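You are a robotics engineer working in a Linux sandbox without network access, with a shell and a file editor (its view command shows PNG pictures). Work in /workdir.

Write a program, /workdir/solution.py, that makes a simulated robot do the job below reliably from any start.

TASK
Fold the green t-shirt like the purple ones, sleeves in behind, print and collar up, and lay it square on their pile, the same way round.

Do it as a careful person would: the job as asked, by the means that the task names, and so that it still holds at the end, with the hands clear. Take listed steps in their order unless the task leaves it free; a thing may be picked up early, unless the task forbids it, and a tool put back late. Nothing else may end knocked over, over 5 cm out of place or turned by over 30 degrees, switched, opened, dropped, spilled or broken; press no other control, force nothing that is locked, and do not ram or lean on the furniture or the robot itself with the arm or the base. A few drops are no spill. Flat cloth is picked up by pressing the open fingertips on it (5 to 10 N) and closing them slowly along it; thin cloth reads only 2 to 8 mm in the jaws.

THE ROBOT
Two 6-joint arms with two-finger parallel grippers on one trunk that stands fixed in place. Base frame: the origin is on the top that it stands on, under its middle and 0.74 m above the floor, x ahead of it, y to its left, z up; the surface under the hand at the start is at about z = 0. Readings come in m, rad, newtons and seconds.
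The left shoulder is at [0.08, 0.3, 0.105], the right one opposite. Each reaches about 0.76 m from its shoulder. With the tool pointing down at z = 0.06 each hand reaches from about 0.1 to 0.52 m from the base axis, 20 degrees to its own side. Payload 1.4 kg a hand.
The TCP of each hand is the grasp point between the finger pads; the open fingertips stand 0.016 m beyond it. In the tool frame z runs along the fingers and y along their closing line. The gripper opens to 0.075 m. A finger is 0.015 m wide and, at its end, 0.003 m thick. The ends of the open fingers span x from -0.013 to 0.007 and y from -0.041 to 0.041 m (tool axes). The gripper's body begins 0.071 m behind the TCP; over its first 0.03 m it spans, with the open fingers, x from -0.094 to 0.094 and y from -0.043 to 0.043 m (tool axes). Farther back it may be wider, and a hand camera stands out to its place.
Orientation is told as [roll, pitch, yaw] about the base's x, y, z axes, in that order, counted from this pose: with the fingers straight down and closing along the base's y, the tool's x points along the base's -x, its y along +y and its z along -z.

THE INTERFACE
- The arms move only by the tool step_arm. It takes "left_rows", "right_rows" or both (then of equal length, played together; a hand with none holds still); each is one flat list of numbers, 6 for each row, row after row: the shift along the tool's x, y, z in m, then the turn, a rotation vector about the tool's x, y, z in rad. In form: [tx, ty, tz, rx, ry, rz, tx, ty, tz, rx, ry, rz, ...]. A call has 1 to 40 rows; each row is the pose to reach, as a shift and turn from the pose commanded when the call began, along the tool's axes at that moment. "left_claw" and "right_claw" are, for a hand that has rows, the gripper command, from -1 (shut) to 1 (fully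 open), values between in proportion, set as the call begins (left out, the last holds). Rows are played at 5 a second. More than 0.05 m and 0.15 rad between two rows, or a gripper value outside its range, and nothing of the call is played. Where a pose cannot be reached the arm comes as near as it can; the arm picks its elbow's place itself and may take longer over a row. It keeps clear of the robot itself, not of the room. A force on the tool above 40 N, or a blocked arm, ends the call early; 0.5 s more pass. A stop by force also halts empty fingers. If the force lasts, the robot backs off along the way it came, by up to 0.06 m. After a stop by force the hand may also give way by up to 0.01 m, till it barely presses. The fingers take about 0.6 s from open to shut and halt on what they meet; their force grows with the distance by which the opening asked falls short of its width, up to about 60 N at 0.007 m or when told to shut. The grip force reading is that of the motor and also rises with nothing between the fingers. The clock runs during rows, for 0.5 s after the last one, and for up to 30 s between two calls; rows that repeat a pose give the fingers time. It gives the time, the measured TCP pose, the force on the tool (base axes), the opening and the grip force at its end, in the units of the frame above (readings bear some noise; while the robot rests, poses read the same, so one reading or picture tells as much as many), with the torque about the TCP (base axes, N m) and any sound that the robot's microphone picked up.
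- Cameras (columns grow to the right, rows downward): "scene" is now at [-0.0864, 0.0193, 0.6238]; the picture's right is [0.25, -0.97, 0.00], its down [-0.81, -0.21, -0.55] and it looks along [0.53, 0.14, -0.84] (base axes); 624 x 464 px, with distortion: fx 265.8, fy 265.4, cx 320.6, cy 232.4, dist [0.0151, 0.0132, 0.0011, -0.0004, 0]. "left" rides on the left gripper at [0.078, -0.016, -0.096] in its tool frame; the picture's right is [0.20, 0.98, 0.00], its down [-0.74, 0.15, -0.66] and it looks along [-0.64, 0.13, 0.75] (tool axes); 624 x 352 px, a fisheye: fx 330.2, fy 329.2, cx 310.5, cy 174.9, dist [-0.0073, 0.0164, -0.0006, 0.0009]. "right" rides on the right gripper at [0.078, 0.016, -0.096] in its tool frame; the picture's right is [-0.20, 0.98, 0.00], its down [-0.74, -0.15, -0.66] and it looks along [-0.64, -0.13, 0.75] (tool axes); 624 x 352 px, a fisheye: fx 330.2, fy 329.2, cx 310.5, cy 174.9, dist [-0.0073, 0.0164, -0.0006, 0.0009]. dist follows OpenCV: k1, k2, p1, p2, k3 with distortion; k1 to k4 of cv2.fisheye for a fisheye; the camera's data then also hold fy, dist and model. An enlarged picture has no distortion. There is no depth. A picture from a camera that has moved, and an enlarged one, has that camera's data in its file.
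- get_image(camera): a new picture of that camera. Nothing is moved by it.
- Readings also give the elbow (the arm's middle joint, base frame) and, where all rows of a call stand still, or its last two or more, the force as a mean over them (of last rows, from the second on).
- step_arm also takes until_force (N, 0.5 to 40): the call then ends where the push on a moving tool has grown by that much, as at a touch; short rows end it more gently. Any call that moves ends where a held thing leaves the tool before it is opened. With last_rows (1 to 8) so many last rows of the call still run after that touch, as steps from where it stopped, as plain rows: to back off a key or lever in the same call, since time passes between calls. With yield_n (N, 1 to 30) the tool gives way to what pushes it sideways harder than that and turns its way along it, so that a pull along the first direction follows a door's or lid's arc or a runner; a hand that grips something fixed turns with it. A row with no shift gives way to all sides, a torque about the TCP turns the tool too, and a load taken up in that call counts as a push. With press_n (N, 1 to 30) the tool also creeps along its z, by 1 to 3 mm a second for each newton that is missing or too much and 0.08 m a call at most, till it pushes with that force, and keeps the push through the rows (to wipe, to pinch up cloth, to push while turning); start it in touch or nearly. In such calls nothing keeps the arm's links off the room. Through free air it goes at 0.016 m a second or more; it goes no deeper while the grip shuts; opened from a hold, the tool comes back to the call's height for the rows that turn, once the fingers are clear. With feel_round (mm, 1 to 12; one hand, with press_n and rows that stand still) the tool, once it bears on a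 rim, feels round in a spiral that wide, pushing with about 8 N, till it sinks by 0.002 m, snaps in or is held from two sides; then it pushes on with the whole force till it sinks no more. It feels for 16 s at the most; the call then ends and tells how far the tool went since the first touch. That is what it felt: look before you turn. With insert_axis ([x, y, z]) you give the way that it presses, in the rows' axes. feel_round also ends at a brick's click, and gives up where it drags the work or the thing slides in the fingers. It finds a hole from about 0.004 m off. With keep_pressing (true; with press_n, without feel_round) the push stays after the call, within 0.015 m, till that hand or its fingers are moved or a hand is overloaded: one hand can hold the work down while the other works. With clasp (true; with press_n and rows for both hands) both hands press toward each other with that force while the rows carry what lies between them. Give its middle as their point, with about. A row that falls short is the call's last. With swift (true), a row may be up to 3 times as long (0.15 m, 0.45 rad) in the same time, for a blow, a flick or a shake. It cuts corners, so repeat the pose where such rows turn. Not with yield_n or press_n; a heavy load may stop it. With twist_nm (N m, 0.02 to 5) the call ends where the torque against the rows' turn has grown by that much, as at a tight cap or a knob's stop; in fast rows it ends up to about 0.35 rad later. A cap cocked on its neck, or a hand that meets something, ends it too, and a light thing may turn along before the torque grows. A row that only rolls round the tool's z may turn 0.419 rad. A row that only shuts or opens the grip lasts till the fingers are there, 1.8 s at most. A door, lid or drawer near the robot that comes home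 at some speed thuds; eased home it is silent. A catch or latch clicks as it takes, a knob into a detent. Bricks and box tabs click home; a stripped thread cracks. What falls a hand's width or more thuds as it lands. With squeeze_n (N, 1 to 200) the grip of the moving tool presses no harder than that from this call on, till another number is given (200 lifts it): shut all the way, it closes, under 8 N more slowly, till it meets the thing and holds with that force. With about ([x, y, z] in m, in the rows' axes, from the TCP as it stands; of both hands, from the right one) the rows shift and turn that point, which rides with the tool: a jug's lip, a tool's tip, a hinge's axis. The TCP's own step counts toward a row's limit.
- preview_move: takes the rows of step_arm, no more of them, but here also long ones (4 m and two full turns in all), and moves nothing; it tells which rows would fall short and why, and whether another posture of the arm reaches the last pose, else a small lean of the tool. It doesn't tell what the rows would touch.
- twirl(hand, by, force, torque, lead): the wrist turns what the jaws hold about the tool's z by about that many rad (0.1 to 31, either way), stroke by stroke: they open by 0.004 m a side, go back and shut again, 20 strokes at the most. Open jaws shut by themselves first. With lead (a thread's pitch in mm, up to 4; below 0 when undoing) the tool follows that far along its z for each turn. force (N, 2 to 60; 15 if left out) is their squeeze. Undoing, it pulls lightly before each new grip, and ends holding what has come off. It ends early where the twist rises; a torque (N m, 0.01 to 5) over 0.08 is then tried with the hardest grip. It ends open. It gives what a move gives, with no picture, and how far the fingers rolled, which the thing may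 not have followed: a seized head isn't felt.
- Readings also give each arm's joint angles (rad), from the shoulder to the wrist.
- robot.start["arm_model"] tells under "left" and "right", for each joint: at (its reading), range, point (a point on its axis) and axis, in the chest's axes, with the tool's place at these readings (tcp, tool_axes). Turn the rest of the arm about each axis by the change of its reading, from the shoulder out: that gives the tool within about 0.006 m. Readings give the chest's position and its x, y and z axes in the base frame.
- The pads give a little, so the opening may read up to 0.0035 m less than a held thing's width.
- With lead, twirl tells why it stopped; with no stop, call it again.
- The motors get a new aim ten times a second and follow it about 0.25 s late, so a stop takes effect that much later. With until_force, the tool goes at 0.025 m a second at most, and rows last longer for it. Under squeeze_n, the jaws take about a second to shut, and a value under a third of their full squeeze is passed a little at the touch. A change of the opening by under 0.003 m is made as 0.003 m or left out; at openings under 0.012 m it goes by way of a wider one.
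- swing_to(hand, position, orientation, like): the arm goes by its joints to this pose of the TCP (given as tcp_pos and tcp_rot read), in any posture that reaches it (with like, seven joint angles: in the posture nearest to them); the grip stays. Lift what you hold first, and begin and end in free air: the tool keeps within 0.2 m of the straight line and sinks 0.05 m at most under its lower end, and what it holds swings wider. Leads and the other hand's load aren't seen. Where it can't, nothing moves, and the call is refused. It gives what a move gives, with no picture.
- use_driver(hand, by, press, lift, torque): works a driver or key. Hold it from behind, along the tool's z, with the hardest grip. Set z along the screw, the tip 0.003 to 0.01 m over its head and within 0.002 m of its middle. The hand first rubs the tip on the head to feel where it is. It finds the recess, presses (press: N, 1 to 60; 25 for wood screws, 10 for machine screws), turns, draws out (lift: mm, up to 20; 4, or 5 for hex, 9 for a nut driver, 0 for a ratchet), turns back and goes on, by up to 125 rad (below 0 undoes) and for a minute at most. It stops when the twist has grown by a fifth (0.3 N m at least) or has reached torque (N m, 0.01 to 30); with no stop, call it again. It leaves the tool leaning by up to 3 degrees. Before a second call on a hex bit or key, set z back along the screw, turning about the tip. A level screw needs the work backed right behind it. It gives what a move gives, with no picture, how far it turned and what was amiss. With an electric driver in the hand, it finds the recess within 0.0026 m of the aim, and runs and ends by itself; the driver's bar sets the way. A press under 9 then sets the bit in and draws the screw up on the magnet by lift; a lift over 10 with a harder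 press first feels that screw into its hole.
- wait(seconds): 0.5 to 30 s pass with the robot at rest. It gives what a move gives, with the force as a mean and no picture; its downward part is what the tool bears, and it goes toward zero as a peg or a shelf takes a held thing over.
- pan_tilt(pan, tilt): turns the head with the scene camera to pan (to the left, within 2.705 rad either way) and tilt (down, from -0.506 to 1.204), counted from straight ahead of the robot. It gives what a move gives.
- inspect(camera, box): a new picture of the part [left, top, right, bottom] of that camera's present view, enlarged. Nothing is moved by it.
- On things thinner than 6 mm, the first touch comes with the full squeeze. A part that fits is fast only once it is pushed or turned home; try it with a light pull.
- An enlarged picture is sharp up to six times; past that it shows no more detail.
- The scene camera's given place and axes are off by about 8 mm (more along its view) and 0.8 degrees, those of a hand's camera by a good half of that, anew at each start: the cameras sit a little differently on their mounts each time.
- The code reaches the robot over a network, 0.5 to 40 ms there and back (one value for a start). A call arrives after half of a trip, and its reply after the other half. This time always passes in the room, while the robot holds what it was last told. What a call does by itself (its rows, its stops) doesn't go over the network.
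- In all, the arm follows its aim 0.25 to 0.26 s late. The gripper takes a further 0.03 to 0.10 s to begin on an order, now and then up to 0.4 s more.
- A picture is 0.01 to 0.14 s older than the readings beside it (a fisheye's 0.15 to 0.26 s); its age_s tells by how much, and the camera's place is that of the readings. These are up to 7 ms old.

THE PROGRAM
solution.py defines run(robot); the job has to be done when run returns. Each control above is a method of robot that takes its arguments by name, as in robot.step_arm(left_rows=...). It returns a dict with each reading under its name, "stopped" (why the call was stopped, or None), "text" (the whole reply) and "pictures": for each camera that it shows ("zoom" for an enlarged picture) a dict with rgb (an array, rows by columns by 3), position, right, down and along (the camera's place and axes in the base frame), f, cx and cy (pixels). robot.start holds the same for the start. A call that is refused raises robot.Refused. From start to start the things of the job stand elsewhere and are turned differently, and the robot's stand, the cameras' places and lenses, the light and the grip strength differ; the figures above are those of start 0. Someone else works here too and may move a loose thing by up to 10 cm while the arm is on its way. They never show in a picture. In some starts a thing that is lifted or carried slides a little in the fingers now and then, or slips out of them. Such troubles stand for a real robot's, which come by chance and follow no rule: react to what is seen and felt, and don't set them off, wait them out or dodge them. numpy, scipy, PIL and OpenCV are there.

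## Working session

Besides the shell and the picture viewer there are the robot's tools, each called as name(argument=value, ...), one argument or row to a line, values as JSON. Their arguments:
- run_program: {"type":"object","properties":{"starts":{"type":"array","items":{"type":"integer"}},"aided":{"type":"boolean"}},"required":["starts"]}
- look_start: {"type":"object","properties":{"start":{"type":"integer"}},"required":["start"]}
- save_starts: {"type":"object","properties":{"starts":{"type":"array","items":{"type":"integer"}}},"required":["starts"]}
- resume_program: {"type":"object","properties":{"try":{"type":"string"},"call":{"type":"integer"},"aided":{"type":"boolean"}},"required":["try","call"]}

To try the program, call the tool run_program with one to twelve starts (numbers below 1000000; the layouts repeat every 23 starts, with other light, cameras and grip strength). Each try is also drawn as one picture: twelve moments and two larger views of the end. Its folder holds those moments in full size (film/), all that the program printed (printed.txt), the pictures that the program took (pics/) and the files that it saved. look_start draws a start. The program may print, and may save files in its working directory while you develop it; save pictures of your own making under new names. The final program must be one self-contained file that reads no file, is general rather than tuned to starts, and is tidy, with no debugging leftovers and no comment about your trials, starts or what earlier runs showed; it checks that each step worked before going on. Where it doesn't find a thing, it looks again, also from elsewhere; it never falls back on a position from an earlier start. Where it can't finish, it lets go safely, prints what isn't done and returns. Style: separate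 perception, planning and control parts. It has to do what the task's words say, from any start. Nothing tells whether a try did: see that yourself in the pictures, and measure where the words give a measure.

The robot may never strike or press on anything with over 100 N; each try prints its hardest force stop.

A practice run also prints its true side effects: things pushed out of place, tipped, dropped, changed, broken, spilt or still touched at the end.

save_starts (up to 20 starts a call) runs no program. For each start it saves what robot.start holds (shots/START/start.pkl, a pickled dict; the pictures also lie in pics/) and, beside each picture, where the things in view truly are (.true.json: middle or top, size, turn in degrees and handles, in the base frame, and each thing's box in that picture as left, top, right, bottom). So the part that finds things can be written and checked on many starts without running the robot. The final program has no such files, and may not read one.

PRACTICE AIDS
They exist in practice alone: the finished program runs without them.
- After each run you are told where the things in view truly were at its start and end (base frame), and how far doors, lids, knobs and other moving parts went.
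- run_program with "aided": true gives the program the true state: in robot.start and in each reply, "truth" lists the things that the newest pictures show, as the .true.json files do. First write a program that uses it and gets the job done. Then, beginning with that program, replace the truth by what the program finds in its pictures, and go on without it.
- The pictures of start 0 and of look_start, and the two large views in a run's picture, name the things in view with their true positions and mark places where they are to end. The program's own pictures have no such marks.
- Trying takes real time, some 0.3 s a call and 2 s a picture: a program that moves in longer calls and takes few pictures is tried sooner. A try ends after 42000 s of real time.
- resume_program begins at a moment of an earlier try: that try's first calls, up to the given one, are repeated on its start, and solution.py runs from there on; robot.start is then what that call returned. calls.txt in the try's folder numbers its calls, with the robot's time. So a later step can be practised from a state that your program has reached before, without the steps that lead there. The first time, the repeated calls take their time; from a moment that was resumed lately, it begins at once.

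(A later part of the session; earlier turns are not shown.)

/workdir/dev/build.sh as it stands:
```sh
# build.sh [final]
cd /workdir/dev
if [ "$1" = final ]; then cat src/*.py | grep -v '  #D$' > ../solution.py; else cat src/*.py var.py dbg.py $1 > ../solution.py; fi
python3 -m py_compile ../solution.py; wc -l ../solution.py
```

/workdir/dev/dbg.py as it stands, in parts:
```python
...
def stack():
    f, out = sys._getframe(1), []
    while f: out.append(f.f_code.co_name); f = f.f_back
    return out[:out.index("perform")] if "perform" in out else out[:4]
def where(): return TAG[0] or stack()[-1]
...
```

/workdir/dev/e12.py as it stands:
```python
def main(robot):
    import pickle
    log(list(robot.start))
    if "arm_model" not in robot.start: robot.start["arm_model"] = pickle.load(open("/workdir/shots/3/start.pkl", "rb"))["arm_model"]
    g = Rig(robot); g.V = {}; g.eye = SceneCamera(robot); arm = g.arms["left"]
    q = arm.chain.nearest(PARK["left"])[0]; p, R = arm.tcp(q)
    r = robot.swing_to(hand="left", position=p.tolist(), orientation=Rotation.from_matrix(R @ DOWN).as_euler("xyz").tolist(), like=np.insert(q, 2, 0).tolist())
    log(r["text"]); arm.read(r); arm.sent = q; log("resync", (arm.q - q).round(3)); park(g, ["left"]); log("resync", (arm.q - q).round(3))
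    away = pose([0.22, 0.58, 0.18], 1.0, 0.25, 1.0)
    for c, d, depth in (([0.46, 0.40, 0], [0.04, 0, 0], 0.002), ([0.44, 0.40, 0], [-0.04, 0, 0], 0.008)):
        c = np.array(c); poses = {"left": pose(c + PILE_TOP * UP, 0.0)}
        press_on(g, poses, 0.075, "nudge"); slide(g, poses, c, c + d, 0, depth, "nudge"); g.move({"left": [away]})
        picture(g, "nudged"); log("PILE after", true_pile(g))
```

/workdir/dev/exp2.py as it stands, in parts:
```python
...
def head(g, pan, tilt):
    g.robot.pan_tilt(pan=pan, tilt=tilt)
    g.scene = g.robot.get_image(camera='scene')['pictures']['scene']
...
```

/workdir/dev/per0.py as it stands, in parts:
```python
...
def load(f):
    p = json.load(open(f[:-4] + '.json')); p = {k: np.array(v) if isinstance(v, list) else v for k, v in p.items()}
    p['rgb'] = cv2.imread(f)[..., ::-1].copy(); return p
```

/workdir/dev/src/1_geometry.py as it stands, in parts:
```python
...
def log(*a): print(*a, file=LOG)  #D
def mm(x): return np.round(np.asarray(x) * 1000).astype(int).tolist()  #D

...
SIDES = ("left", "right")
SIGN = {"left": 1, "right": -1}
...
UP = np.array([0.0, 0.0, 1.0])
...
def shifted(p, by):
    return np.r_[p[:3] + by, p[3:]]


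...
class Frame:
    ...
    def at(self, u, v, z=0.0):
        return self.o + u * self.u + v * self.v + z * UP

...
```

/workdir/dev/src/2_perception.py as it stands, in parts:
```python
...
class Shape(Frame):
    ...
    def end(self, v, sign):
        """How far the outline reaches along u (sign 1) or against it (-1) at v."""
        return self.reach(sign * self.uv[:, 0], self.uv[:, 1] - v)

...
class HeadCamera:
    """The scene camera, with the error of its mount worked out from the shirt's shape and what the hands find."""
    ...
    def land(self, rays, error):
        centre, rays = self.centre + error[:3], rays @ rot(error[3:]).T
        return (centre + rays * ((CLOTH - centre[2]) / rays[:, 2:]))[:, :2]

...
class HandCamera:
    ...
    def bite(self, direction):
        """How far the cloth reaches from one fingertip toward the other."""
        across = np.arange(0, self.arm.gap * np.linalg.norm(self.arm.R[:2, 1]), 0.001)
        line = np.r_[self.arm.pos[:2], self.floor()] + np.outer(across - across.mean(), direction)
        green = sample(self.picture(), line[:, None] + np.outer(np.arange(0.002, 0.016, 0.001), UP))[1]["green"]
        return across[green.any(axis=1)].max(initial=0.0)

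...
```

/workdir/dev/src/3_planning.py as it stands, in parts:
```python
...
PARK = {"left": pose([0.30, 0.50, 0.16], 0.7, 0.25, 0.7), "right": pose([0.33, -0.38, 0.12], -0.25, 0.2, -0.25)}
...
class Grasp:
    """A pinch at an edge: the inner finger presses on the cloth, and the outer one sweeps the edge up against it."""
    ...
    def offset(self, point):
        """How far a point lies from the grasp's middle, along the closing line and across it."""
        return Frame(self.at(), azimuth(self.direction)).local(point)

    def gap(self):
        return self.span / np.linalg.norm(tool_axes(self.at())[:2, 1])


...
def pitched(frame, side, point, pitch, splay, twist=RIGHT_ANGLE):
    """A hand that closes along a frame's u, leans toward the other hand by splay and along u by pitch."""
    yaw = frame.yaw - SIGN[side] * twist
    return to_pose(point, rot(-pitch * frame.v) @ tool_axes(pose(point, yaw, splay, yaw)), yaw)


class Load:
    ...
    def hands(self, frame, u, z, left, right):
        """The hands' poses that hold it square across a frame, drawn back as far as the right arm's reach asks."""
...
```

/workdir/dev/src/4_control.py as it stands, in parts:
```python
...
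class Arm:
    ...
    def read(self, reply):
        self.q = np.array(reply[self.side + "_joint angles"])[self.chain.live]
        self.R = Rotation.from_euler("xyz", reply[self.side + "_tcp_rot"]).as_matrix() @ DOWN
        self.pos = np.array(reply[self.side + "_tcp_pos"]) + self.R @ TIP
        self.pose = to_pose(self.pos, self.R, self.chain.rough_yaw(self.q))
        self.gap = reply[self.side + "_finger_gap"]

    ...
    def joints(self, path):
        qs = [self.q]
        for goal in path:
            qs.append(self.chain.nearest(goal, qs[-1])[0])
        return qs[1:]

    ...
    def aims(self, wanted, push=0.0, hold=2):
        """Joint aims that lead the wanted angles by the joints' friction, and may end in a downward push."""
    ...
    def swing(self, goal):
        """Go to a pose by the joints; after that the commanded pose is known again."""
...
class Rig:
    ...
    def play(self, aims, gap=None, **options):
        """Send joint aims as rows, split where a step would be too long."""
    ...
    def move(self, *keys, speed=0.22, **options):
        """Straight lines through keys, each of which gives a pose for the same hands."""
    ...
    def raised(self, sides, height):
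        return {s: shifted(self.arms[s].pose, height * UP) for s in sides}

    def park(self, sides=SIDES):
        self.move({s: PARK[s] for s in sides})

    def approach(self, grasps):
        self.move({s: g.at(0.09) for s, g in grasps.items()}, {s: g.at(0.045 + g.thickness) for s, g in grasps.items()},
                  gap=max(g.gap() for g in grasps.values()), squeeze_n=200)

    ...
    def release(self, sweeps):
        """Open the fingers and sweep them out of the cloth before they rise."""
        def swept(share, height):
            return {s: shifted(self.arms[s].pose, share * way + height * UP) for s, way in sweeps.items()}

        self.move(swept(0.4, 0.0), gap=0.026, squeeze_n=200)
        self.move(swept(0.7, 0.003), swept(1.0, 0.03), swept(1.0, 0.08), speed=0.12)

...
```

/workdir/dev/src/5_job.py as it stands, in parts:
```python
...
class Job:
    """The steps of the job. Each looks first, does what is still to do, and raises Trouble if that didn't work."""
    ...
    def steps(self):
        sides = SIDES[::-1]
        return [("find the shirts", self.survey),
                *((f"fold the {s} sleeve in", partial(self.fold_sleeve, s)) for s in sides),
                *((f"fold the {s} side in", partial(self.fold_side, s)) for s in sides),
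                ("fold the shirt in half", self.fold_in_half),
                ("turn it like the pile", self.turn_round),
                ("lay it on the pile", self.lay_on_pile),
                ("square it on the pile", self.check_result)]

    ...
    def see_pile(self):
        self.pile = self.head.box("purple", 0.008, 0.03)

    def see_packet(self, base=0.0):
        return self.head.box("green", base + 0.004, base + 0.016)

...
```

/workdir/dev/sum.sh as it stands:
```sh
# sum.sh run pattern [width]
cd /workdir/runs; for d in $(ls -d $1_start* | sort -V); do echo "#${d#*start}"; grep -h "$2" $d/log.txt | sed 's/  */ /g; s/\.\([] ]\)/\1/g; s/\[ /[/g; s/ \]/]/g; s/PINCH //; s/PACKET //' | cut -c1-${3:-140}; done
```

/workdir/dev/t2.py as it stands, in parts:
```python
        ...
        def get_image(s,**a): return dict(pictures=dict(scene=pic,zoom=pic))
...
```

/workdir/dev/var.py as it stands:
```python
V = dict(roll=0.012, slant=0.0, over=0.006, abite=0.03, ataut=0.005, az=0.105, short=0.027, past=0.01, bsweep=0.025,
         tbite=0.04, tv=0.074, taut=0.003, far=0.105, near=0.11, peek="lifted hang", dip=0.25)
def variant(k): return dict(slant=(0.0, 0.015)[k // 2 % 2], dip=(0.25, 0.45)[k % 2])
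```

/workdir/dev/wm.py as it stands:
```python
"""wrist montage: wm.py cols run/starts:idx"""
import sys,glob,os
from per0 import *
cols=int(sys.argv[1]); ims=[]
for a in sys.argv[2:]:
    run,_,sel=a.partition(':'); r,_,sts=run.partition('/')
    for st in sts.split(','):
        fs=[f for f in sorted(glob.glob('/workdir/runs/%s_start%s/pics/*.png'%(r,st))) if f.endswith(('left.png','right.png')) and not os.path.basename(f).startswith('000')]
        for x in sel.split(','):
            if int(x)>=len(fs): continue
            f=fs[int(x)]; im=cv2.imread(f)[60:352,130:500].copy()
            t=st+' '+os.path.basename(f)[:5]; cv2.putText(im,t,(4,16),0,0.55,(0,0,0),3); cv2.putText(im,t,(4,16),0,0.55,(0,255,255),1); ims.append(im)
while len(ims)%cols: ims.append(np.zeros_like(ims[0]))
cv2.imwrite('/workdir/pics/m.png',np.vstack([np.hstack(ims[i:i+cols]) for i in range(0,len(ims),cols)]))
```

run_program(
  starts=[23,24,25,27,28,30,31,32,35,37,38,40],
  aided=true,
)

```text
start 23: the program ran to its end; ended at 196 s after 186 calls; force stops 0; side effects: none; picture: runs/023_start23/film.png
truly, at the start (base frame, m): green t-shirt middle [0.311, 0.027, 0.002], its own corners (two of the hem, then the upper outer ends) [[0.586, 0.185, 0.002], [0.554, -0.178, 0.003], [0.16, -0.235, 0.003], [0.209, 0.311, 0.003]], the middle of its top edge [0.088, 0.047, 0.002], 100% lying open; folded purple t-shirt middle [0.46, 0.408, 0.031], turned 89.0 degrees; folded purple t-shirt middle [0.454, 0.401, 0.01], turned 87.0 degrees
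truly, at the end (base frame, m): green t-shirt middle [0.467, 0.434, 0.064], its own corners (two of the hem, then the upper outer ends) [[0.339, 0.373, 0.049], [0.378, 0.459, 0.054], [0.493, 0.426, 0.077], [0.468, 0.292, 0.034]], the middle of its top edge [0.451, 0.49, 0.104], 23% lying open; folded purple t-shirt middle [0.459, 0.407, 0.031], turned 89.0 degrees; folded purple t-shirt middle [0.453, 0.401, 0.01], turned 86.0 degrees
Not done: square it on the pile (the green shirt's print doesn't show).

start 24: the program ran to its end; ended at 211 s after 177 calls; force stops 4, the hardest at 48 N; side effects: none; picture: runs/023_start24/film.png
truly, at the start (base frame, m): green t-shirt middle [0.33, 0.027, 0.002], its own corners (two of the hem, then the upper outer ends) [[0.588, 0.212, 0.002], [0.591, -0.153, 0.003], [0.205, -0.248, 0.003], [0.201, 0.301, 0.003]], the middle of its top edge [0.106, 0.025, 0.002], 100% lying open; folded purple t-shirt middle [0.408, 0.405, 0.031], turned 99.0 degrees; folded purple t-shirt middle [0.403, 0.398, 0.01], turned 96.0 degrees
truly, at the end (base frame, m): green t-shirt middle [0.331, -0.006, 0.012], its own corners (two of the hem, then the upper outer ends) [[0.223, -0.023, 0.011], [0.221, 0.04, 0.009], [0.297, -0.024, 0.005], [0.367, -0.041, 0.012]], the middle of its top edge [0.212, -0.004, 0.008], 29% lying open; folded purple t-shirt middle [0.408, 0.405, 0.031], turned 99.0 degrees; folded purple t-shirt middle [0.403, 0.398, 0.01], turned 96.0 degrees
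Not done: lay it on the pile; square it on the pile (stopped in row 2 (right hand): the force on the tool passed its limit at 40 N (the readings are from after the stop); the commanded pose is now the measured one).

start 25: the program ran to its end; ended at 235 s after 227 calls; force stops 2, the hardest at 45 N; side effects: none; picture: runs/023_start25/film.png
truly, at the start (base frame, m): green t-shirt middle [0.317, -0.022, 0.002], its own corners (two of the hem, then the upper outer ends) [[0.589, 0.14, 0.002], [0.562, -0.223, 0.003], [0.169, -0.286, 0.003], [0.211, 0.261, 0.003]], the middle of its top edge [0.093, -0.005, 0.002], 100% lying open; folded purple t-shirt middle [0.393, 0.363, 0.031], turned 89.0 degrees; folded purple t-shirt middle [0.387, 0.357, 0.01], turned 86.0 degrees
truly, at the end (base frame, m): green t-shirt middle [0.33, -0.01, 0.012], its own corners (two of the hem, then the upper outer ends) [[0.231, -0.032, 0.009], [0.229, 0.033, 0.01], [0.293, -0.031, 0.007], [0.366, -0.06, 0.012]], the middle of its top edge [0.208, -0.001, 0.003], 29% lying open; folded purple t-shirt middle [0.393, 0.363, 0.031], turned 89.0 degrees; folded purple t-shirt middle [0.387, 0.357, 0.01], turned 86.0 degrees
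Not done: lay it on the pile; square it on the pile (stopped in row 2 (right hand): the force on the tool passed its limit at 42 N (the readings are from after the stop); the commanded pose is now the measured one).

start 27: the program ran to its end; ended at 162 s after 140 calls; force stops 0; side effects: none; picture: runs/023_start27/film.png
truly, at the start (base frame, m): green t-shirt middle [0.305, -0.035, 0.002], its own corners (two of the hem, then the upper outer ends) [[0.567, 0.145, 0.002], [0.563, -0.219, 0.003], [0.176, -0.308, 0.003], [0.181, 0.241, 0.003]], the middle of its top edge [0.081, -0.033, 0.002], 100% lying open; folded purple t-shirt middle [0.379, 0.356, 0.031], turned 83.0 degrees; folded purple t-shirt middle [0.372, 0.35, 0.01], turned 80.0 degrees
truly, at the end (base frame, m): green t-shirt middle [0.385, 0.357, 0.054], its own corners (two of the hem, then the upper outer ends) [[0.268, 0.244, 0.047], [0.304, 0.412, 0.063], [0.379, 0.341, 0.047], [0.428, 0.293, 0.057]], the middle of its top edge [0.264, 0.377, 0.043], 31% lying open; folded purple t-shirt middle [0.379, 0.356, 0.031], turned 83.0 degrees; folded purple t-shirt middle [0.372, 0.35, 0.01], turned 80.0 degrees
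Not done: square it on the pile (its corners lie up to 3.3 cm off the pile's, and cloth sticks out by 2.6 cm).

start 28: the program ran to its end; ended at 189 s after 139 calls; force stops 4, the hardest at 54 N; side effects: none; picture: runs/023_start28/film.png
truly, at the start (base frame, m): green t-shirt middle [0.325, 0.017, 0.002], its own corners (two of the hem, then the upper outer ends) [[0.585, 0.199, 0.002], [0.584, -0.166, 0.003], [0.197, -0.257, 0.003], [0.198, 0.292, 0.003]], the middle of its top edge [0.101, 0.018, 0.002], 100% lying open; folded purple t-shirt middle [0.461, 0.394, 0.031], turned 88.0 degrees; folded purple t-shirt middle [0.455, 0.388, 0.01], turned 86.0 degrees
truly, at the end (base frame, m): green t-shirt middle [0.319, -0.024, 0.011], its own corners (two of the hem, then the upper outer ends) [[0.214, -0.048, 0.009], [0.209, 0.106, 0.018], [0.314, -0.022, 0.005], [0.364, -0.08, 0.011]], the middle of its top edge [0.199, -0.027, 0.007], 33% lying open; folded purple t-shirt middle [0.461, 0.394, 0.031], turned 88.0 degrees; folded purple t-shirt middle [0.455, 0.388, 0.01], turned 86.0 degrees
Not done: lay it on the pile; square it on the pile (stopped in row 5 (right hand): the force on the tool passed its limit at 53 N (the readings are from after the stop); the commanded pose is now the measured one).

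start 30: the program ran to its end; ended at 204 s after 202 calls; force stops 4, the hardest at 47 N; side effects: none; picture: runs/023_start30/film.png
truly, at the start (base frame, m): green t-shirt middle [0.304, 0.017, 0.002], its own corners (two of the hem, then the upper outer ends) [[0.573, 0.187, 0.002], [0.555, -0.177, 0.003], [0.164, -0.251, 0.003], [0.191, 0.298, 0.003]], the middle of its top edge [0.081, 0.028, 0.002], 100% lying open; folded purple t-shirt middle [0.362, 0.417, 0.031], turned 87.0 degrees; folded purple t-shirt middle [0.356, 0.411, 0.01], turned 84.0 degrees
truly, at the end (base frame, m): green t-shirt middle [0.336, -0.003, 0.011], its own corners (two of the hem, then the upper outer ends) [[0.22, -0.024, 0.01], [0.24, 0.065, 0.011], [0.294, -0.014, 0.005], [0.361, -0.024, 0.004]], the middle of its top edge [0.215, 0.007, 0.009], 30% lying open; folded purple t-shirt middle [0.362, 0.417, 0.031], turned 87.0 degrees; folded purple t-shirt middle [0.356, 0.411, 0.01], turned 84.0 degrees
Not done: lay it on the pile; square it on the pile (stopped in row 2 (left hand): the force on the tool passed its limit at 40 N (the readings are from after the stop); the commanded pose is now the measured one).

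start 31: the program ran to its end; ended at 222 s after 176 calls; force stops 2, the hardest at 46 N; side effects: none; picture: runs/023_start31/film.png
truly, at the start (base frame, m): green t-shirt middle [0.315, 0.022, 0.002], its own corners (two of the hem, then the upper outer ends) [[0.59, 0.179, 0.002], [0.556, -0.184, 0.003], [0.162, -0.239, 0.003], [0.214, 0.307, 0.003]], the middle of its top edge [0.092, 0.043, 0.002], 100% lying open; folded purple t-shirt middle [0.396, 0.414, 0.031], turned 90.0 degrees; folded purple t-shirt middle [0.391, 0.408, 0.01], turned 87.0 degrees
truly, at the end (base frame, m): green t-shirt middle [0.325, -0.001, 0.011], its own corners (two of the hem, then the upper outer ends) [[0.218, -0.023, 0.011], [0.226, 0.147, 0.019], [0.306, -0.018, 0.02], [0.333, -0.017, 0.006]], the middle of its top edge [0.242, 0.016, 0.006], 31% lying open; folded purple t-shirt middle [0.395, 0.413, 0.031], turned 91.0 degrees; folded purple t-shirt middle [0.39, 0.407, 0.01], turned 88.0 degrees
Not done: lay it on the pile; square it on the pile (stopped in row 4 (left hand): the force on the tool passed its limit at 46 N (the readings are from after the stop); the commanded pose is now the measured one).

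start 32: the program ran to its end; ended at 265 s after 256 calls; force stops 4, the hardest at 61 N; side effects: none; picture: runs/023_start32/film.png
truly, at the start (base frame, m): green t-shirt middle [0.317, 0.012, 0.002], its own corners (two of the hem, then the upper outer ends) [[0.586, 0.18, 0.002], [0.567, -0.184, 0.003], [0.176, -0.255, 0.003], [0.205, 0.293, 0.003]], the middle of its top edge [0.094, 0.024, 0.002], 100% lying open; folded purple t-shirt middle [0.444, 0.38, 0.031], turned 89.0 degrees; folded purple t-shirt middle [0.439, 0.374, 0.01], turned 87.0 degrees
truly, at the end (base frame, m): green t-shirt middle [0.331, 0.002, 0.012], its own corners (two of the hem, then the upper outer ends) [[0.201, -0.021, 0.016], [0.206, 0.039, 0.017], [0.299, -0.043, 0.018], [0.395, 0.028, 0.018]], the middle of its top edge [0.219, -0.022, 0.012], 27% lying open; folded purple t-shirt middle [0.444, 0.38, 0.031], turned 89.0 degrees; folded purple t-shirt middle [0.439, 0.374, 0.01], turned 87.0 degrees
Not done: lay it on the pile; square it on the pile (stopped in row 2 (right hand): the force on the tool passed its limit at 54 N (the readings are from after the stop); the commanded pose is now the measured one).

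start 35: the program ran to its end; ended at 302 s after 266 calls; force stops 2, the hardest at 51 N; side effects: none; picture: runs/023_start35/film.png
truly, at the start (base frame, m): green t-shirt middle [0.311, -0.006, 0.002], its own corners (two of the hem, then the upper outer ends) [[0.564, 0.186, 0.002], [0.577, -0.179, 0.003], [0.193, -0.284, 0.003], [0.174, 0.265, 0.003]], the middle of its top edge [0.087, -0.013, 0.002], 100% lying open; folded purple t-shirt middle [0.402, 0.392, 0.031], turned 112.0 degrees; folded purple t-shirt middle [0.399, 0.384, 0.01], turned 109.0 degrees
truly, at the end (base frame, m): green t-shirt middle [0.322, 0.015, 0.011], its own corners (two of the hem, then the upper outer ends) [[0.208, -0.135, 0.013], [0.218, 0.076, 0.013], [0.328, 0.044, 0.005], [0.375, -0.077, 0.007]], the middle of its top edge [0.201, 0.012, 0.006], 34% lying open; folded purple t-shirt middle [0.402, 0.392, 0.031], turned 112.0 degrees; folded purple t-shirt middle [0.399, 0.384, 0.01], turned 109.0 degrees
Not done: lay it on the pile; square it on the pile (stopped in row 4 (right hand): the force on the tool passed its limit at 51 N (the readings are from after the stop); the commanded pose is now the measured one).

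start 37: the program ran to its end; ended at 233 s after 186 calls; force stops 2, the hardest at 52 N; side effects: none; picture: runs/023_start37/film.png
truly, at the start (base frame, m): green t-shirt middle [0.299, -0.026, 0.002], its own corners (two of the hem, then the upper outer ends) [[0.553, 0.164, 0.002], [0.564, -0.201, 0.003], [0.18, -0.304, 0.003], [0.164, 0.245, 0.003]], the middle of its top edge [0.075, -0.033, 0.002], 100% lying open; folded purple t-shirt middle [0.387, 0.357, 0.031], turned 102.0 degrees; folded purple t-shirt middle [0.383, 0.35, 0.01], turned 99.0 degrees
truly, at the end (base frame, m): green t-shirt middle [0.312, -0.016, 0.013], its own corners (two of the hem, then the upper outer ends) [[0.198, -0.047, 0.011], [0.217, 0.053, 0.015], [0.318, -0.015, 0.005], [0.354, -0.058, 0.009]], the middle of its top edge [0.198, -0.023, 0.009], 28% lying open; folded purple t-shirt middle [0.387, 0.357, 0.031], turned 102.0 degrees; folded purple t-shirt middle [0.383, 0.35, 0.01], turned 99.0 degrees
Not done: lay it on the pile; square it on the pile (stopped in row 4 (right hand): the force on the tool passed its limit at 52 N (the readings are from after the stop); the commanded pose is now the measured one).

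start 38: the program ran to its end; ended at 206 s after 160 calls; force stops 3, the hardest at 53 N; side effects: none; picture: runs/023_start38/film.png
truly, at the start (base frame, m): green t-shirt middle [0.317, 0.042, 0.002], its own corners (two of the hem, then the upper outer ends) [[0.59, 0.204, 0.002], [0.562, -0.16, 0.003], [0.169, -0.222, 0.003], [0.211, 0.326, 0.003]], the middle of its top edge [0.094, 0.059, 0.002], 100% lying open; folded purple t-shirt middle [0.465, 0.418, 0.031], turned 78.0 degrees; folded purple t-shirt middle [0.458, 0.413, 0.01], turned 75.0 degrees
truly, at the end (base frame, m): green t-shirt middle [0.34, -0.006, 0.012], its own corners (two of the hem, then the upper outer ends) [[0.221, -0.025, 0.014], [0.238, 0.072, 0.015], [0.313, -0.033, 0.006], [0.362, -0.013, 0.018]], the middle of its top edge [0.224, -0.003, 0.008], 28% lying open; folded purple t-shirt middle [0.465, 0.418, 0.031], turned 78.0 degrees; folded purple t-shirt middle [0.458, 0.413, 0.01], turned 75.0 degrees
Not done: lay it on the pile; square it on the pile (stopped in row 4 (right hand): the force on the tool passed its limit at 51 N (the readings are from after the stop); the commanded pose is now the measured one).

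start 40: the program ran to its end; ended at 218 s after 181 calls; force stops 4, the hardest at 55 N; side effects: none; picture: runs/023_start40/film.png
truly, at the start (base frame, m): green t-shirt middle [0.316, -0.007, 0.002], its own corners (two of the hem, then the upper outer ends) [[0.558, 0.199, 0.002], [0.592, -0.164, 0.003], [0.216, -0.292, 0.003], [0.164, 0.255, 0.003]], the middle of its top edge [0.093, -0.028, 0.002], 100% lying open; folded purple t-shirt middle [0.415, 0.347, 0.031], turned 90.0 degrees; folded purple t-shirt middle [0.409, 0.341, 0.01], turned 87.0 degrees
truly, at the end (base frame, m): green t-shirt middle [0.336, -0.003, 0.012], its own corners (two of the hem, then the upper outer ends) [[0.205, -0.045, 0.011], [0.24, 0.067, 0.014], [0.299, -0.039, 0.011], [0.377, -0.038, 0.014]], the middle of its top edge [0.221, 0.021, 0.008], 28% lying open; folded purple t-shirt middle [0.415, 0.347, 0.031], turned 90.0 degrees; folded purple t-shirt middle [0.409, 0.341, 0.01], turned 87.0 degrees
Not done: lay it on the pile; square it on the pile (stopped in row 4 (left hand): the force on the tool passed its limit at 46 N (the readings are from after the stop); the commanded pose is now the measured one).
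```

```bash
cd /workdir/runs; for s in 24 28; do grep "  lay_on\|^BITE lay\|^FAIL\|^LIFTED" 023_start$s/log.txt | sed 's/lay_on_pile//g; s/, / /g; s/: the force.*measured one//' | cut -c1-150 | head -7; done; cd ../dev; bash sum.sh 023 "^BITE lay\|^PINCH lay\|^LIFTED\|^SLANT\|^RESULT" 70 | sed 's/lay_on_pile//' | tr '\n' ' ' | sed 's/#/\n#/g'; python3 tv.py 6 0.012 0.17,0.49,-0.16,0.15 0.85 023:turn_round
```

```text
   approach t=153.4  | l [230 75 52] F [0.6 0.9 4.0] gap 0.0577 | r [220 -80 51] F [1.3 -1.3 3.8] gap 0.0577
   land t=154.3  | l [230 77 28] F [-3.0 -1.0 4.4] gap 0.0577 | r [219 -81 26] F [1.1 -1.9 5.1] gap 0.0577
   land t=155.6  | l [229 77 15] F [-5.2 -0.2 18.7] gap 0.0577 | r [220 -82 20] F [-9.4 -9.6 27.5] gap 0.0577
   land t=156.9  | l [228 78 14] F [-1.4 1.0 13.1] gap 0.0574 | r [217 -82 19] F [-2.3 -2.1 15.4] gap 0.0574
BITE  {'l': (40 1) 'r': (40 7)}
   pinch_edges t=157.9  | r [216 -81 44] F [2.4 -0.7 -4.8] gap 0.0577
   land t=158.8  | r [208 -79 29] F [1.4 -2.4 4.2] gap 0.0577
   approach t=136.7  | l [220 74 49] F [0.8 0.9 3.9] gap 0.0582 | r [201 -88 47] F [0.9 -2.0 2.6] gap 0.0577
   land t=137.6  | l [224 71 27] F [-2.0 -1.3 4.7] gap 0.0582 | r [203 -87 34] F [-6.1 -4.3 20.0] gap 0.0577
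   land t=139.2 stopped in row 5 (right hand)
FAIL 0 Trouble('stopped in row 5 (right hand)')
   approach t=151.0  | l [223 71 51] F [1.3 -0.9 3.7] gap 0.0611 | r [201 -87 50] F [-0.2 -2.4 3.4] gap 0.0606 stops so far: 1 the hardest at 50 N
   land t=152.1  | l [224 69 29] F [-0.2 1.0 4.3] gap 0.0611 | r [202 -89 36] F [-7.8 -6.0 22.2] gap 0.0605 stops so far: 1 the hardest at 50 N
   land t=153.6 stopped in row 5 (right hand)

#23 BITE  {'l': (40, -6), 'r': (40, -3)} BITE  {'l': (40, -6)}  [0.0066, 0.0028] LIFTED [43, 53] SLANT 150 142 
#24 BITE  {'l': (40, 1), 'r': (40, 7)} BITE  {'r': (40, -3)} 
#25 BITE  {'l': (40, -2), 'r': (40, 5)}  [0.0028, 0.0025] LIFTED [42, 13] BITE  {'l': (40, -3), 'r': (40, 5)}  [0.0022, 0.0025] LIFTED [22, 17] BITE  {'l': (40, -11), 'r': (40, 11)} BITE  {'l': (40, 5), 'r': (40, 9)} BITE  {'r': (40, -4)} BITE  {'l': (40, 9), 'r': (40, 12)} BITE  {'l': (40, 3), 'r': (40, 6)} 
#27 BITE  {'l': (40, 7), 'r': (40, -5)} BITE  {'l': (40, -1)}  [0.0055, 0.0034] LIFTED [34, 113] SLANT -79 -37 RESULT [1, -3] 9.1 [228, 234] off 33 out 26 
#28 
#30 BITE  {'l': (40, -11), 'r': (40, 9)} BITE  {'l': (40, -6), 'r': (40, -1)} 
#31 BITE  {'l': (40, -9), 'r': (40, 0)} BITE  {'l': (40, -9)} BITE  {'l': (40, -9)}  [0.0013, 0.0024] LIFTED [6, 115] BITE  {'l': (40, -5), 'r': (40, 3)}  [0.0, 0.0051] BITE  {'l': (40, -3), 'r': (40, 7)} BITE  {'r': (40, 0)} 
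#32 BITE  {'l': (57, -10), 'r': (57, -5)} BITE  {'l': (57, -1), 'r': (57, -6)} BITE  {'l': (58, -12), 'r': (58, -7)} BITE  {'l': (58, -3), 'r': (58, 5)} BITE  {'l': (58, -16), 'r': (58, 1)} BITE  {'l': (58, -4)} BITE  {'l': (57, -14), 'r': (57, -3)} BITE  {'l': (57, -3)} 
#35 BITE  {'l': (40, -7), 'r': (40, 3)} BITE  {'l': (40, -7)}  [0.0057, 0.0021] LIFTED [17, 50] BITE  {'l': (40, -18), 'r': (40, 2)} BITE  {'l': (40, -9)} BITE  {'l': (40, -8)}  [0.0036, 0.0017] LIFTED [4, 41] 
#37 BITE  {'l': (40, 4), 'r': (40, 2)}  [0.0055, 0.0019] LIFTED [49, -9] BITE  {'l': (40, 3), 'r': (40, 11)} BITE  {'r': (40, 4)}  [0.0048, 0.0] 
#38 BITE  {'l': (40, 6), 'r': (40, 7)} BITE  {'l': (40, 0), 'r': (40, 1)}  [0.0, 0.0] BITE  {'l': (40, 6), 'r': (40, 7)} BITE  {'l': (40, -1), 'r': (40, 1)} 
#40 BITE  {'l': (40, 0), 'r': (40, 5)} BITE  {'l': (40, 2), 'r': (40, 7)} BITE  {'r': (40, 1)} BITE  {'l': (40, 5), 'r': (40, 9)} BITE  {'r': (40, 2)} 
```

View /workdir/pics/m.png

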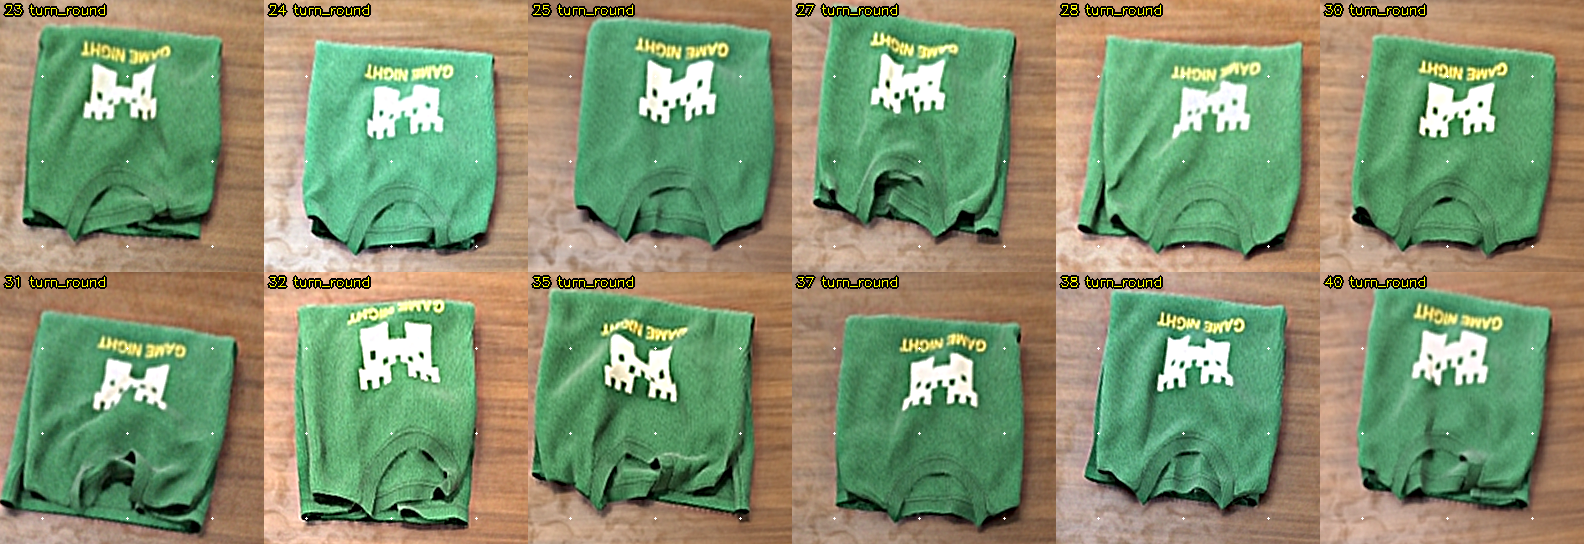

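```bash
cd /workdir/runs; for r in 010 011 012 013 014 015 016 017 018 019 020; do f=$(ls -d ${r}_*| head -1); echo "$r n=$(ls -d ${r}_* | wc -l): $(grep -h 'V.update' $f/solution.py | cut -c1-200 | head -2)"; grep -h "PINCH tr" ${r}_*/log.txt | awk '{printf "%s/", $5; for(i=6;i<=NF;i++) if($i=="gap") printf "%s ", $(i+1)}'; echo; done; cd ../dev; python3 tv.py 6 0.003 0.17,0.42,-0.16,0.15 0.85 023/23,25,27,31,35,37:lifted#0
```

```text
010 n=4: 

011 n=12:     V.update({0: {}, 1: dict(power=1.4), 2: dict(power=2.0), 3: dict(cuff=0.45), 4: dict(cuff=0.45, power=1.4), 5: dict(cuff=0.45, power=2.0),

012 n=10: 

013 n=12: 

014 n=12:     V.update([dict(ba=15, bend=30, bite=(0.022, 0.03), bgap=0.042, bdir=160), dict(ba=45, bend=120, bite=(0.032, 0.032), bgap=0.044, bdir=150), dict(ba=45, bend=60, bite=(0.032, 0.032), bgap=0.044, bd
    V.update([dict(ta=0, tbite=(0.04, 0.032), tgap=0.046), dict(ta=30, tbite=(0.05, 0.032), tgap=0.05)][k // 2 % 2])
0.0014/0.0023 
015 n=12:     V.update([dict(ba=15, bend=160, bite=(0.012, 0.028), bgap=0.04, bdir=110), dict(ba=45, bend=135, bite=(0.024, 0.028), bgap=0.04, bdir=150), dict(ba=70, bend=110, bite=(0.034, 0.024), bgap=0.04, bd
    if k == 1: V.update(ta=0, tbite=(0.025, 0.032), tgap=0.046)
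0.0022/0.0021 0.0000/0.0025 0.0026/0.0032 0.0036/0.0028 0.0050/0.0028 0.0041/0.0000 0.0058/0.0043 0.0064/0.0036 
016 n=12:     V.update([dict(ta=162, tend=15, tbite=(0.014, 0.028), tgap=0.04, dip=0.14), dict(ta=155, tend=15, tbite=(0.016, 0.024), tgap=0.04, dip=0.28), dict(ta=155, tend=15, tbite=(0.02, 0.034), tgap=0.05, 
    if k % 2: V.update(overhang=0.0, sink=0.0)
0.0000/0.0035 0.0000/0.0030 0.0042/0.0036 0.0049/0.0035 0.0036/0.0054 0.0029/0.0000 0.0000/0.0000 0.0019/0.0018 0.0000/0.0000 
017 n=1: 

018 n=12:     V.update(dip=(0.1, 0.2, 0.3)[k % 3], force=(8, 4)[k // 3 % 2])
    if k in (0, 1, 2, 4, 6, 8, 13): V.update(arch=0.75, slant=0.012)
0.0070/0.0070 0.0050/0.0072 0.0046/0.0061 0.0079/0.0040 0.0000/0.0038 0.0076/0.0065 0.0044/0.0051 0.0050/0.0043 0.0063/0.0077 0.0047/0.0050 0.0000/0.0000 0.0050/0.0072 
019 n=12:     V.update(top=(0.11, 0.16, 0.195)[k % 3], semi=(0.16, 0.13)[k // 3 % 2], tdu=(0.035, 0.042)[k % 2])
0.0039/0.0047 0.0056/0.0070 0.0063/0.0063 0.0076/0.0066 0.0058/0.0061 0.0072/0.0079 0.0058/0.0028 0.0062/0.0028 0.0034/0.0060 0.0065/0.0076 0.0047/0.0042 0.0047/0.0079 
020 n=8:     V.update(aspeed=(0.12, 0.22)[k % 2], aend=(35, 55)[k // 2 % 2], tdu=(0.033, 0.038, 0.043)[k % 3])
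0.0022/0.0000 0.0034/0.0050 0.0040/0.0025 0.0024/0.0022 0.0022/0.0040 
```

View /workdir/pics/m.png

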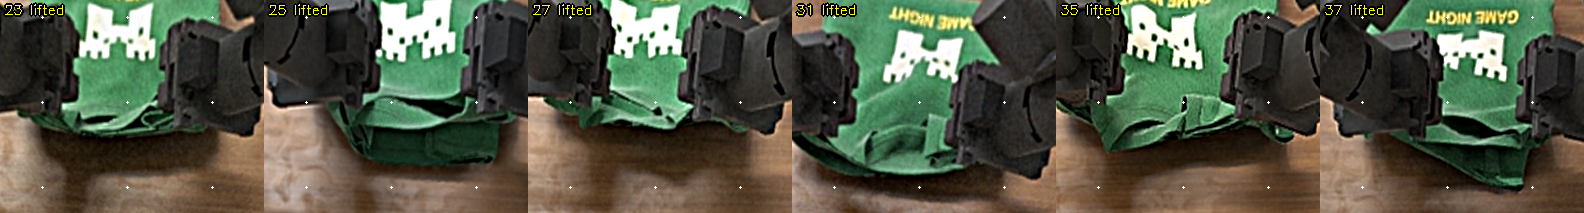

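```bash
cd /workdir/dev; cat > callno.py <<'EOF'
import sys,re,glob
# call number of the last park before a step
for d in sorted(glob.glob('/workdir/runs/%s_*'%sys.argv[1])):
    L=open(d+'/log.txt').read().split('\n'); i=next((i for i,l in enumerate(L) if l.startswith('  '+sys.argv[2])),None)
    if i is None: continue
    t=[float(re.search(r't=([0-9.]+)',l)[1]) for l in L[:i] if l.startswith('  ')][-1]
    print(d[-11:],t,[l.strip()[:40] for l in open(d+'/calls.txt') if ('%.1f'%t) in l][:1])
EOF
sed -n 100,103p ../runs/023_start24/calls.txt | cut -c1-150; python3 callno.py 023 lay_on; python3 callno.py 022 lay_on; grep -n "EYE\|def main" -A12 e12.py | head -40
```

```text
100 93.3 s inspect
101 98.4 s step_arm
102 98.5 s preview_move
103 98.5 s preview_move
023_start23 138.6 ['132 138.6 s step_arm']
023_start24 148.1 ['131 148.1 s step_arm']
023_start25 142.2 ['143 142.2 s step_arm']
023_start27 118.8 ['104 118.8 s step_arm']
023_start28 131.6 ['102 131.6 s step_arm']
023_start30 142.8 ['156 142.8 s step_arm']
023_start31 135.9 ['104 135.9 s step_arm']
023_start32 176.3 ['177 176.3 s step_arm']
023_start35 217.6 ['194 217.6 s step_arm']
023_start37 161.0 ['129 161.0 s step_arm']
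023_start38 134.6 ['101 134.6 s step_arm']
023_start40 143.6 ['119 143.6 s step_arm']
022_start26 160.3 ['292 160.3 s step_arm']
022_start29 165.9 ['140 165.9 s step_arm']
1:def main(robot):
2-    import pickle
3-    log(list(robot.start))
4-    if "arm_model" not in robot.start: robot.start["arm_model"] = pickle.load(open("/workdir/shots/3/start.pkl", "rb"))["arm_model"]
5-    g = Rig(robot); g.V = {}; g.eye = SceneCamera(robot); arm = g.arms["left"]
6-    q = arm.chain.nearest(PARK["left"])[0]; p, R = arm.tcp(q)
7-    r = robot.swing_to(hand="left", position=p.tolist(), orientation=Rotation.from_matrix(R @ DOWN).as_euler("xyz").tolist(), like=np.insert(q, 2, 0).tolist())
8-    log(r["text"]); arm.read(r); arm.sent = q; log("resync", (arm.q - q).round(3)); park(g, ["left"]); log("resync", (arm.q - q).round(3))
9-    away = pose([0.22, 0.58, 0.18], 1.0, 0.25, 1.0)
10-    for c, d, depth in (([0.46, 0.40, 0], [0.04, 0, 0], 0.002), ([0.44, 0.40, 0], [-0.04, 0, 0], 0.008)):
11-        c = np.array(c); poses = {"left": pose(c + PILE_TOP * UP, 0.0)}
12-        press_on(g, poses, 0.075, "nudge"); slide(g, poses, c, c + d, 0, depth, "nudge"); g.move({"left": [away]})
13-        picture(g, "nudged"); log("PILE after", true_pile(g))
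```

```bash
cd /workdir/dev; cat > res.py <<'EOF'
def run(robot):
    import pickle
    if "arm_model" not in robot.start: robot.start["arm_model"] = pickle.load(open("/workdir/shots/3/start.pkl", "rb"))["arm_model"]
    job = Job(robot)
    try:
        for s in SIDES: job.arms[s].swing(shifted(PARK[s], 0.02 * UP))
        job.head = HeadCamera(robot, 0.1); job.head.area = np.array([(0.05, 0.7), (-0.35, 0.62)]); job.see_pile()
        experiment(job)
    except Exception as e: log(traceback.format_exc()); print("ERR", repr(e)[:120])
EOF
cat > f1.py <<'EOF'
def experiment(job):
    rig = job.rig; P = job.see_packet()
    for s, splay in (("right", 0.56), ("left", 0.1)):
        v = SIGN[s] * 0.074; bite = 0.04; arm = job.arms[s]
        g = Grasp(P.at(bite - P.end(v, -1), v), P.yaw + math.pi, bite, bite + 0.012, 0.012); g.turn = pitched(P, s, P.o, 0.15, splay)[3:]
        rig.approach({s: g})
        for k in range(2):
            rig.land({s: g}, 7); miss = job.hands[s].bite(g.direction) - bite; log("miss", mm(miss))
            if k: break
            g.inner = g.inner + g.direction * (miss + g.offset(arm.pos)[0]); rig.move({s: np.r_[arm.pos + 0.022 * UP, g.turn]})
        p0 = arm.pos.copy()
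        for t in (0.35, 0.7, 1.0):
            rig.play({s: arm.aims(arm.joints([np.r_[p0 - g.direction * t * (g.span / 2 + 0.006), g.turn]]), 7, 3)[1:]}, gap=g.gap() * (1 - t), squeeze_n=60)
            job.robot.get_image(camera=s)
        rig.move(rig.raised([s], 0.05), speed=0.1); job.robot.get_image(camera=s)
        rig.move({s: np.r_[arm.pos[:2] + g.direction[:2] * 0.01, 0.022, g.turn]}, speed=0.1); rig.release({s: 0.035 * g.direction}); rig.park([s])
    job.see_packet()
EOF
bash build.sh "res.py f1.py"
```

```text
1083 ../solution.py
```

resume_program(
  try="023_start37",
  call=129,
  aided=true,
)

```text
start 37: the program ran to its end; ended at 168 s after 7 calls; force stops 0; side effects: none; picture: runs/024_start37/film.png
truly, at the start (base frame, m): green t-shirt middle [0.299, -0.026, 0.002], its own corners (two of the hem, then the upper outer ends) [[0.553, 0.164, 0.002], [0.564, -0.201, 0.003], [0.18, -0.304, 0.003], [0.164, 0.245, 0.003]], the middle of its top edge [0.075, -0.033, 0.002], 100% lying open; folded purple t-shirt middle [0.387, 0.357, 0.031], turned 102.0 degrees; folded purple t-shirt middle [0.383, 0.35, 0.01], turned 99.0 degrees
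truly, at the end (base frame, m): green t-shirt middle [0.325, -0.022, 0.012], its own corners (two of the hem, then the upper outer ends) [[0.214, -0.059, 0.015], [0.224, 0.043, 0.011], [0.332, -0.023, 0.005], [0.369, -0.061, 0.01]], the middle of its top edge [0.206, -0.031, 0.008], 28% lying open; folded purple t-shirt middle [0.387, 0.357, 0.031], turned 102.0 degrees; folded purple t-shirt middle [0.383, 0.35, 0.01], turned 99.0 degrees
ERR IndexError('list index out of range')
```

```bash
cd /workdir/dev; sed -i 's/if "perform" in out else out\[:4\]/if "perform" in out else out[:out.index("run")]/' dbg.py; tail -4 ../runs/024_start37/log.txt | cut -c1-100; bash build.sh "res.py f1.py"
```

```text
    log(" ", names[-1], names[0], 't=%.1f' % r['clock'], r['stopped'] or '', *['| %s %s F %s gap %.4
             ~~~~~^^^^
IndexError: list index out of range

1083 ../solution.py
```

resume_program(
  try="023_start37",
  call=129,
  aided=true,
)

```text
start 37: the program ran to its end; ended at 214 s after 51 calls; force stops 0; side effects: none; picture: runs/025_start37/film.png
truly, at the start (base frame, m): green t-shirt middle [0.299, -0.026, 0.002], its own corners (two of the hem, then the upper outer ends) [[0.553, 0.164, 0.002], [0.564, -0.201, 0.003], [0.18, -0.304, 0.003], [0.164, 0.245, 0.003]], the middle of its top edge [0.075, -0.033, 0.002], 100% lying open; folded purple t-shirt middle [0.387, 0.357, 0.031], turned 102.0 degrees; folded purple t-shirt middle [0.383, 0.35, 0.01], turned 99.0 degrees
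truly, at the end (base frame, m): green t-shirt middle [0.31, -0.019, 0.012], its own corners (two of the hem, then the upper outer ends) [[0.2, -0.055, 0.012], [0.213, 0.045, 0.019], [0.318, -0.018, 0.005], [0.355, -0.061, 0.009]], the middle of its top edge [0.192, -0.029, 0.007], 29% lying open; folded purple t-shirt middle [0.387, 0.357, 0.031], turned 102.0 degrees; folded purple t-shirt middle [0.383, 0.35, 0.01], turned 99.0 degrees
```

```bash
cd /workdir/dev; grep "miss\|experiment experiment" ../runs/025_start37/log.txt | sed 's/experiment//g' | cut -c1-90;  python3 wm.py 5 025/37:1,2,3,4,5,7,8,9,10,11
```

```text
miss -5
    t=172.3  | r [211, -83, 39] F [1.4, -0.5, -4.6] gap 0.0526
miss -7
    t=176.9  | r [210, -86, 16] F [-4.8, 1.9, 15.0] gap 0.0343
    t=178.0  | r [220, -88, 14] F [-8.8, -3.4, 14.1] gap 0.0151
    t=179.2  | r [227, -88, 14] F [-8.5, -3.0, 15.3] gap 0.0043
    t=180.5  | r [230, -86, 65] F [0.7, 1.2, -5.4] gap 0.0041
    t=181.7  | r [221, -87, 21] F [1.3, -2.3, 5.9] gap 0.0041
miss 8
    t=197.2  | l [228, 70, 25] F [-0.6, 1.0, -4.0] gap 0.0528
miss -5
    t=201.7  | l [221, 73, 1] F [-4.3, -1.0, 12.0] gap 0.0336
    t=202.8  | l [232, 73, 2] F [-7.7, 3.3, 13.5] gap 0.0161
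    t=204.0  | l [238, 73, 2] F [-8.3, 3.4, 13.2] gap 0.0060
    t=205.4  | l [239, 71, 49] F [-0.8, 0.2, -5.2] gap 0.0048
    t=206.3  | l [226, 71, 24] F [3.0, -1.4, 3.6] gap 0.0048
```

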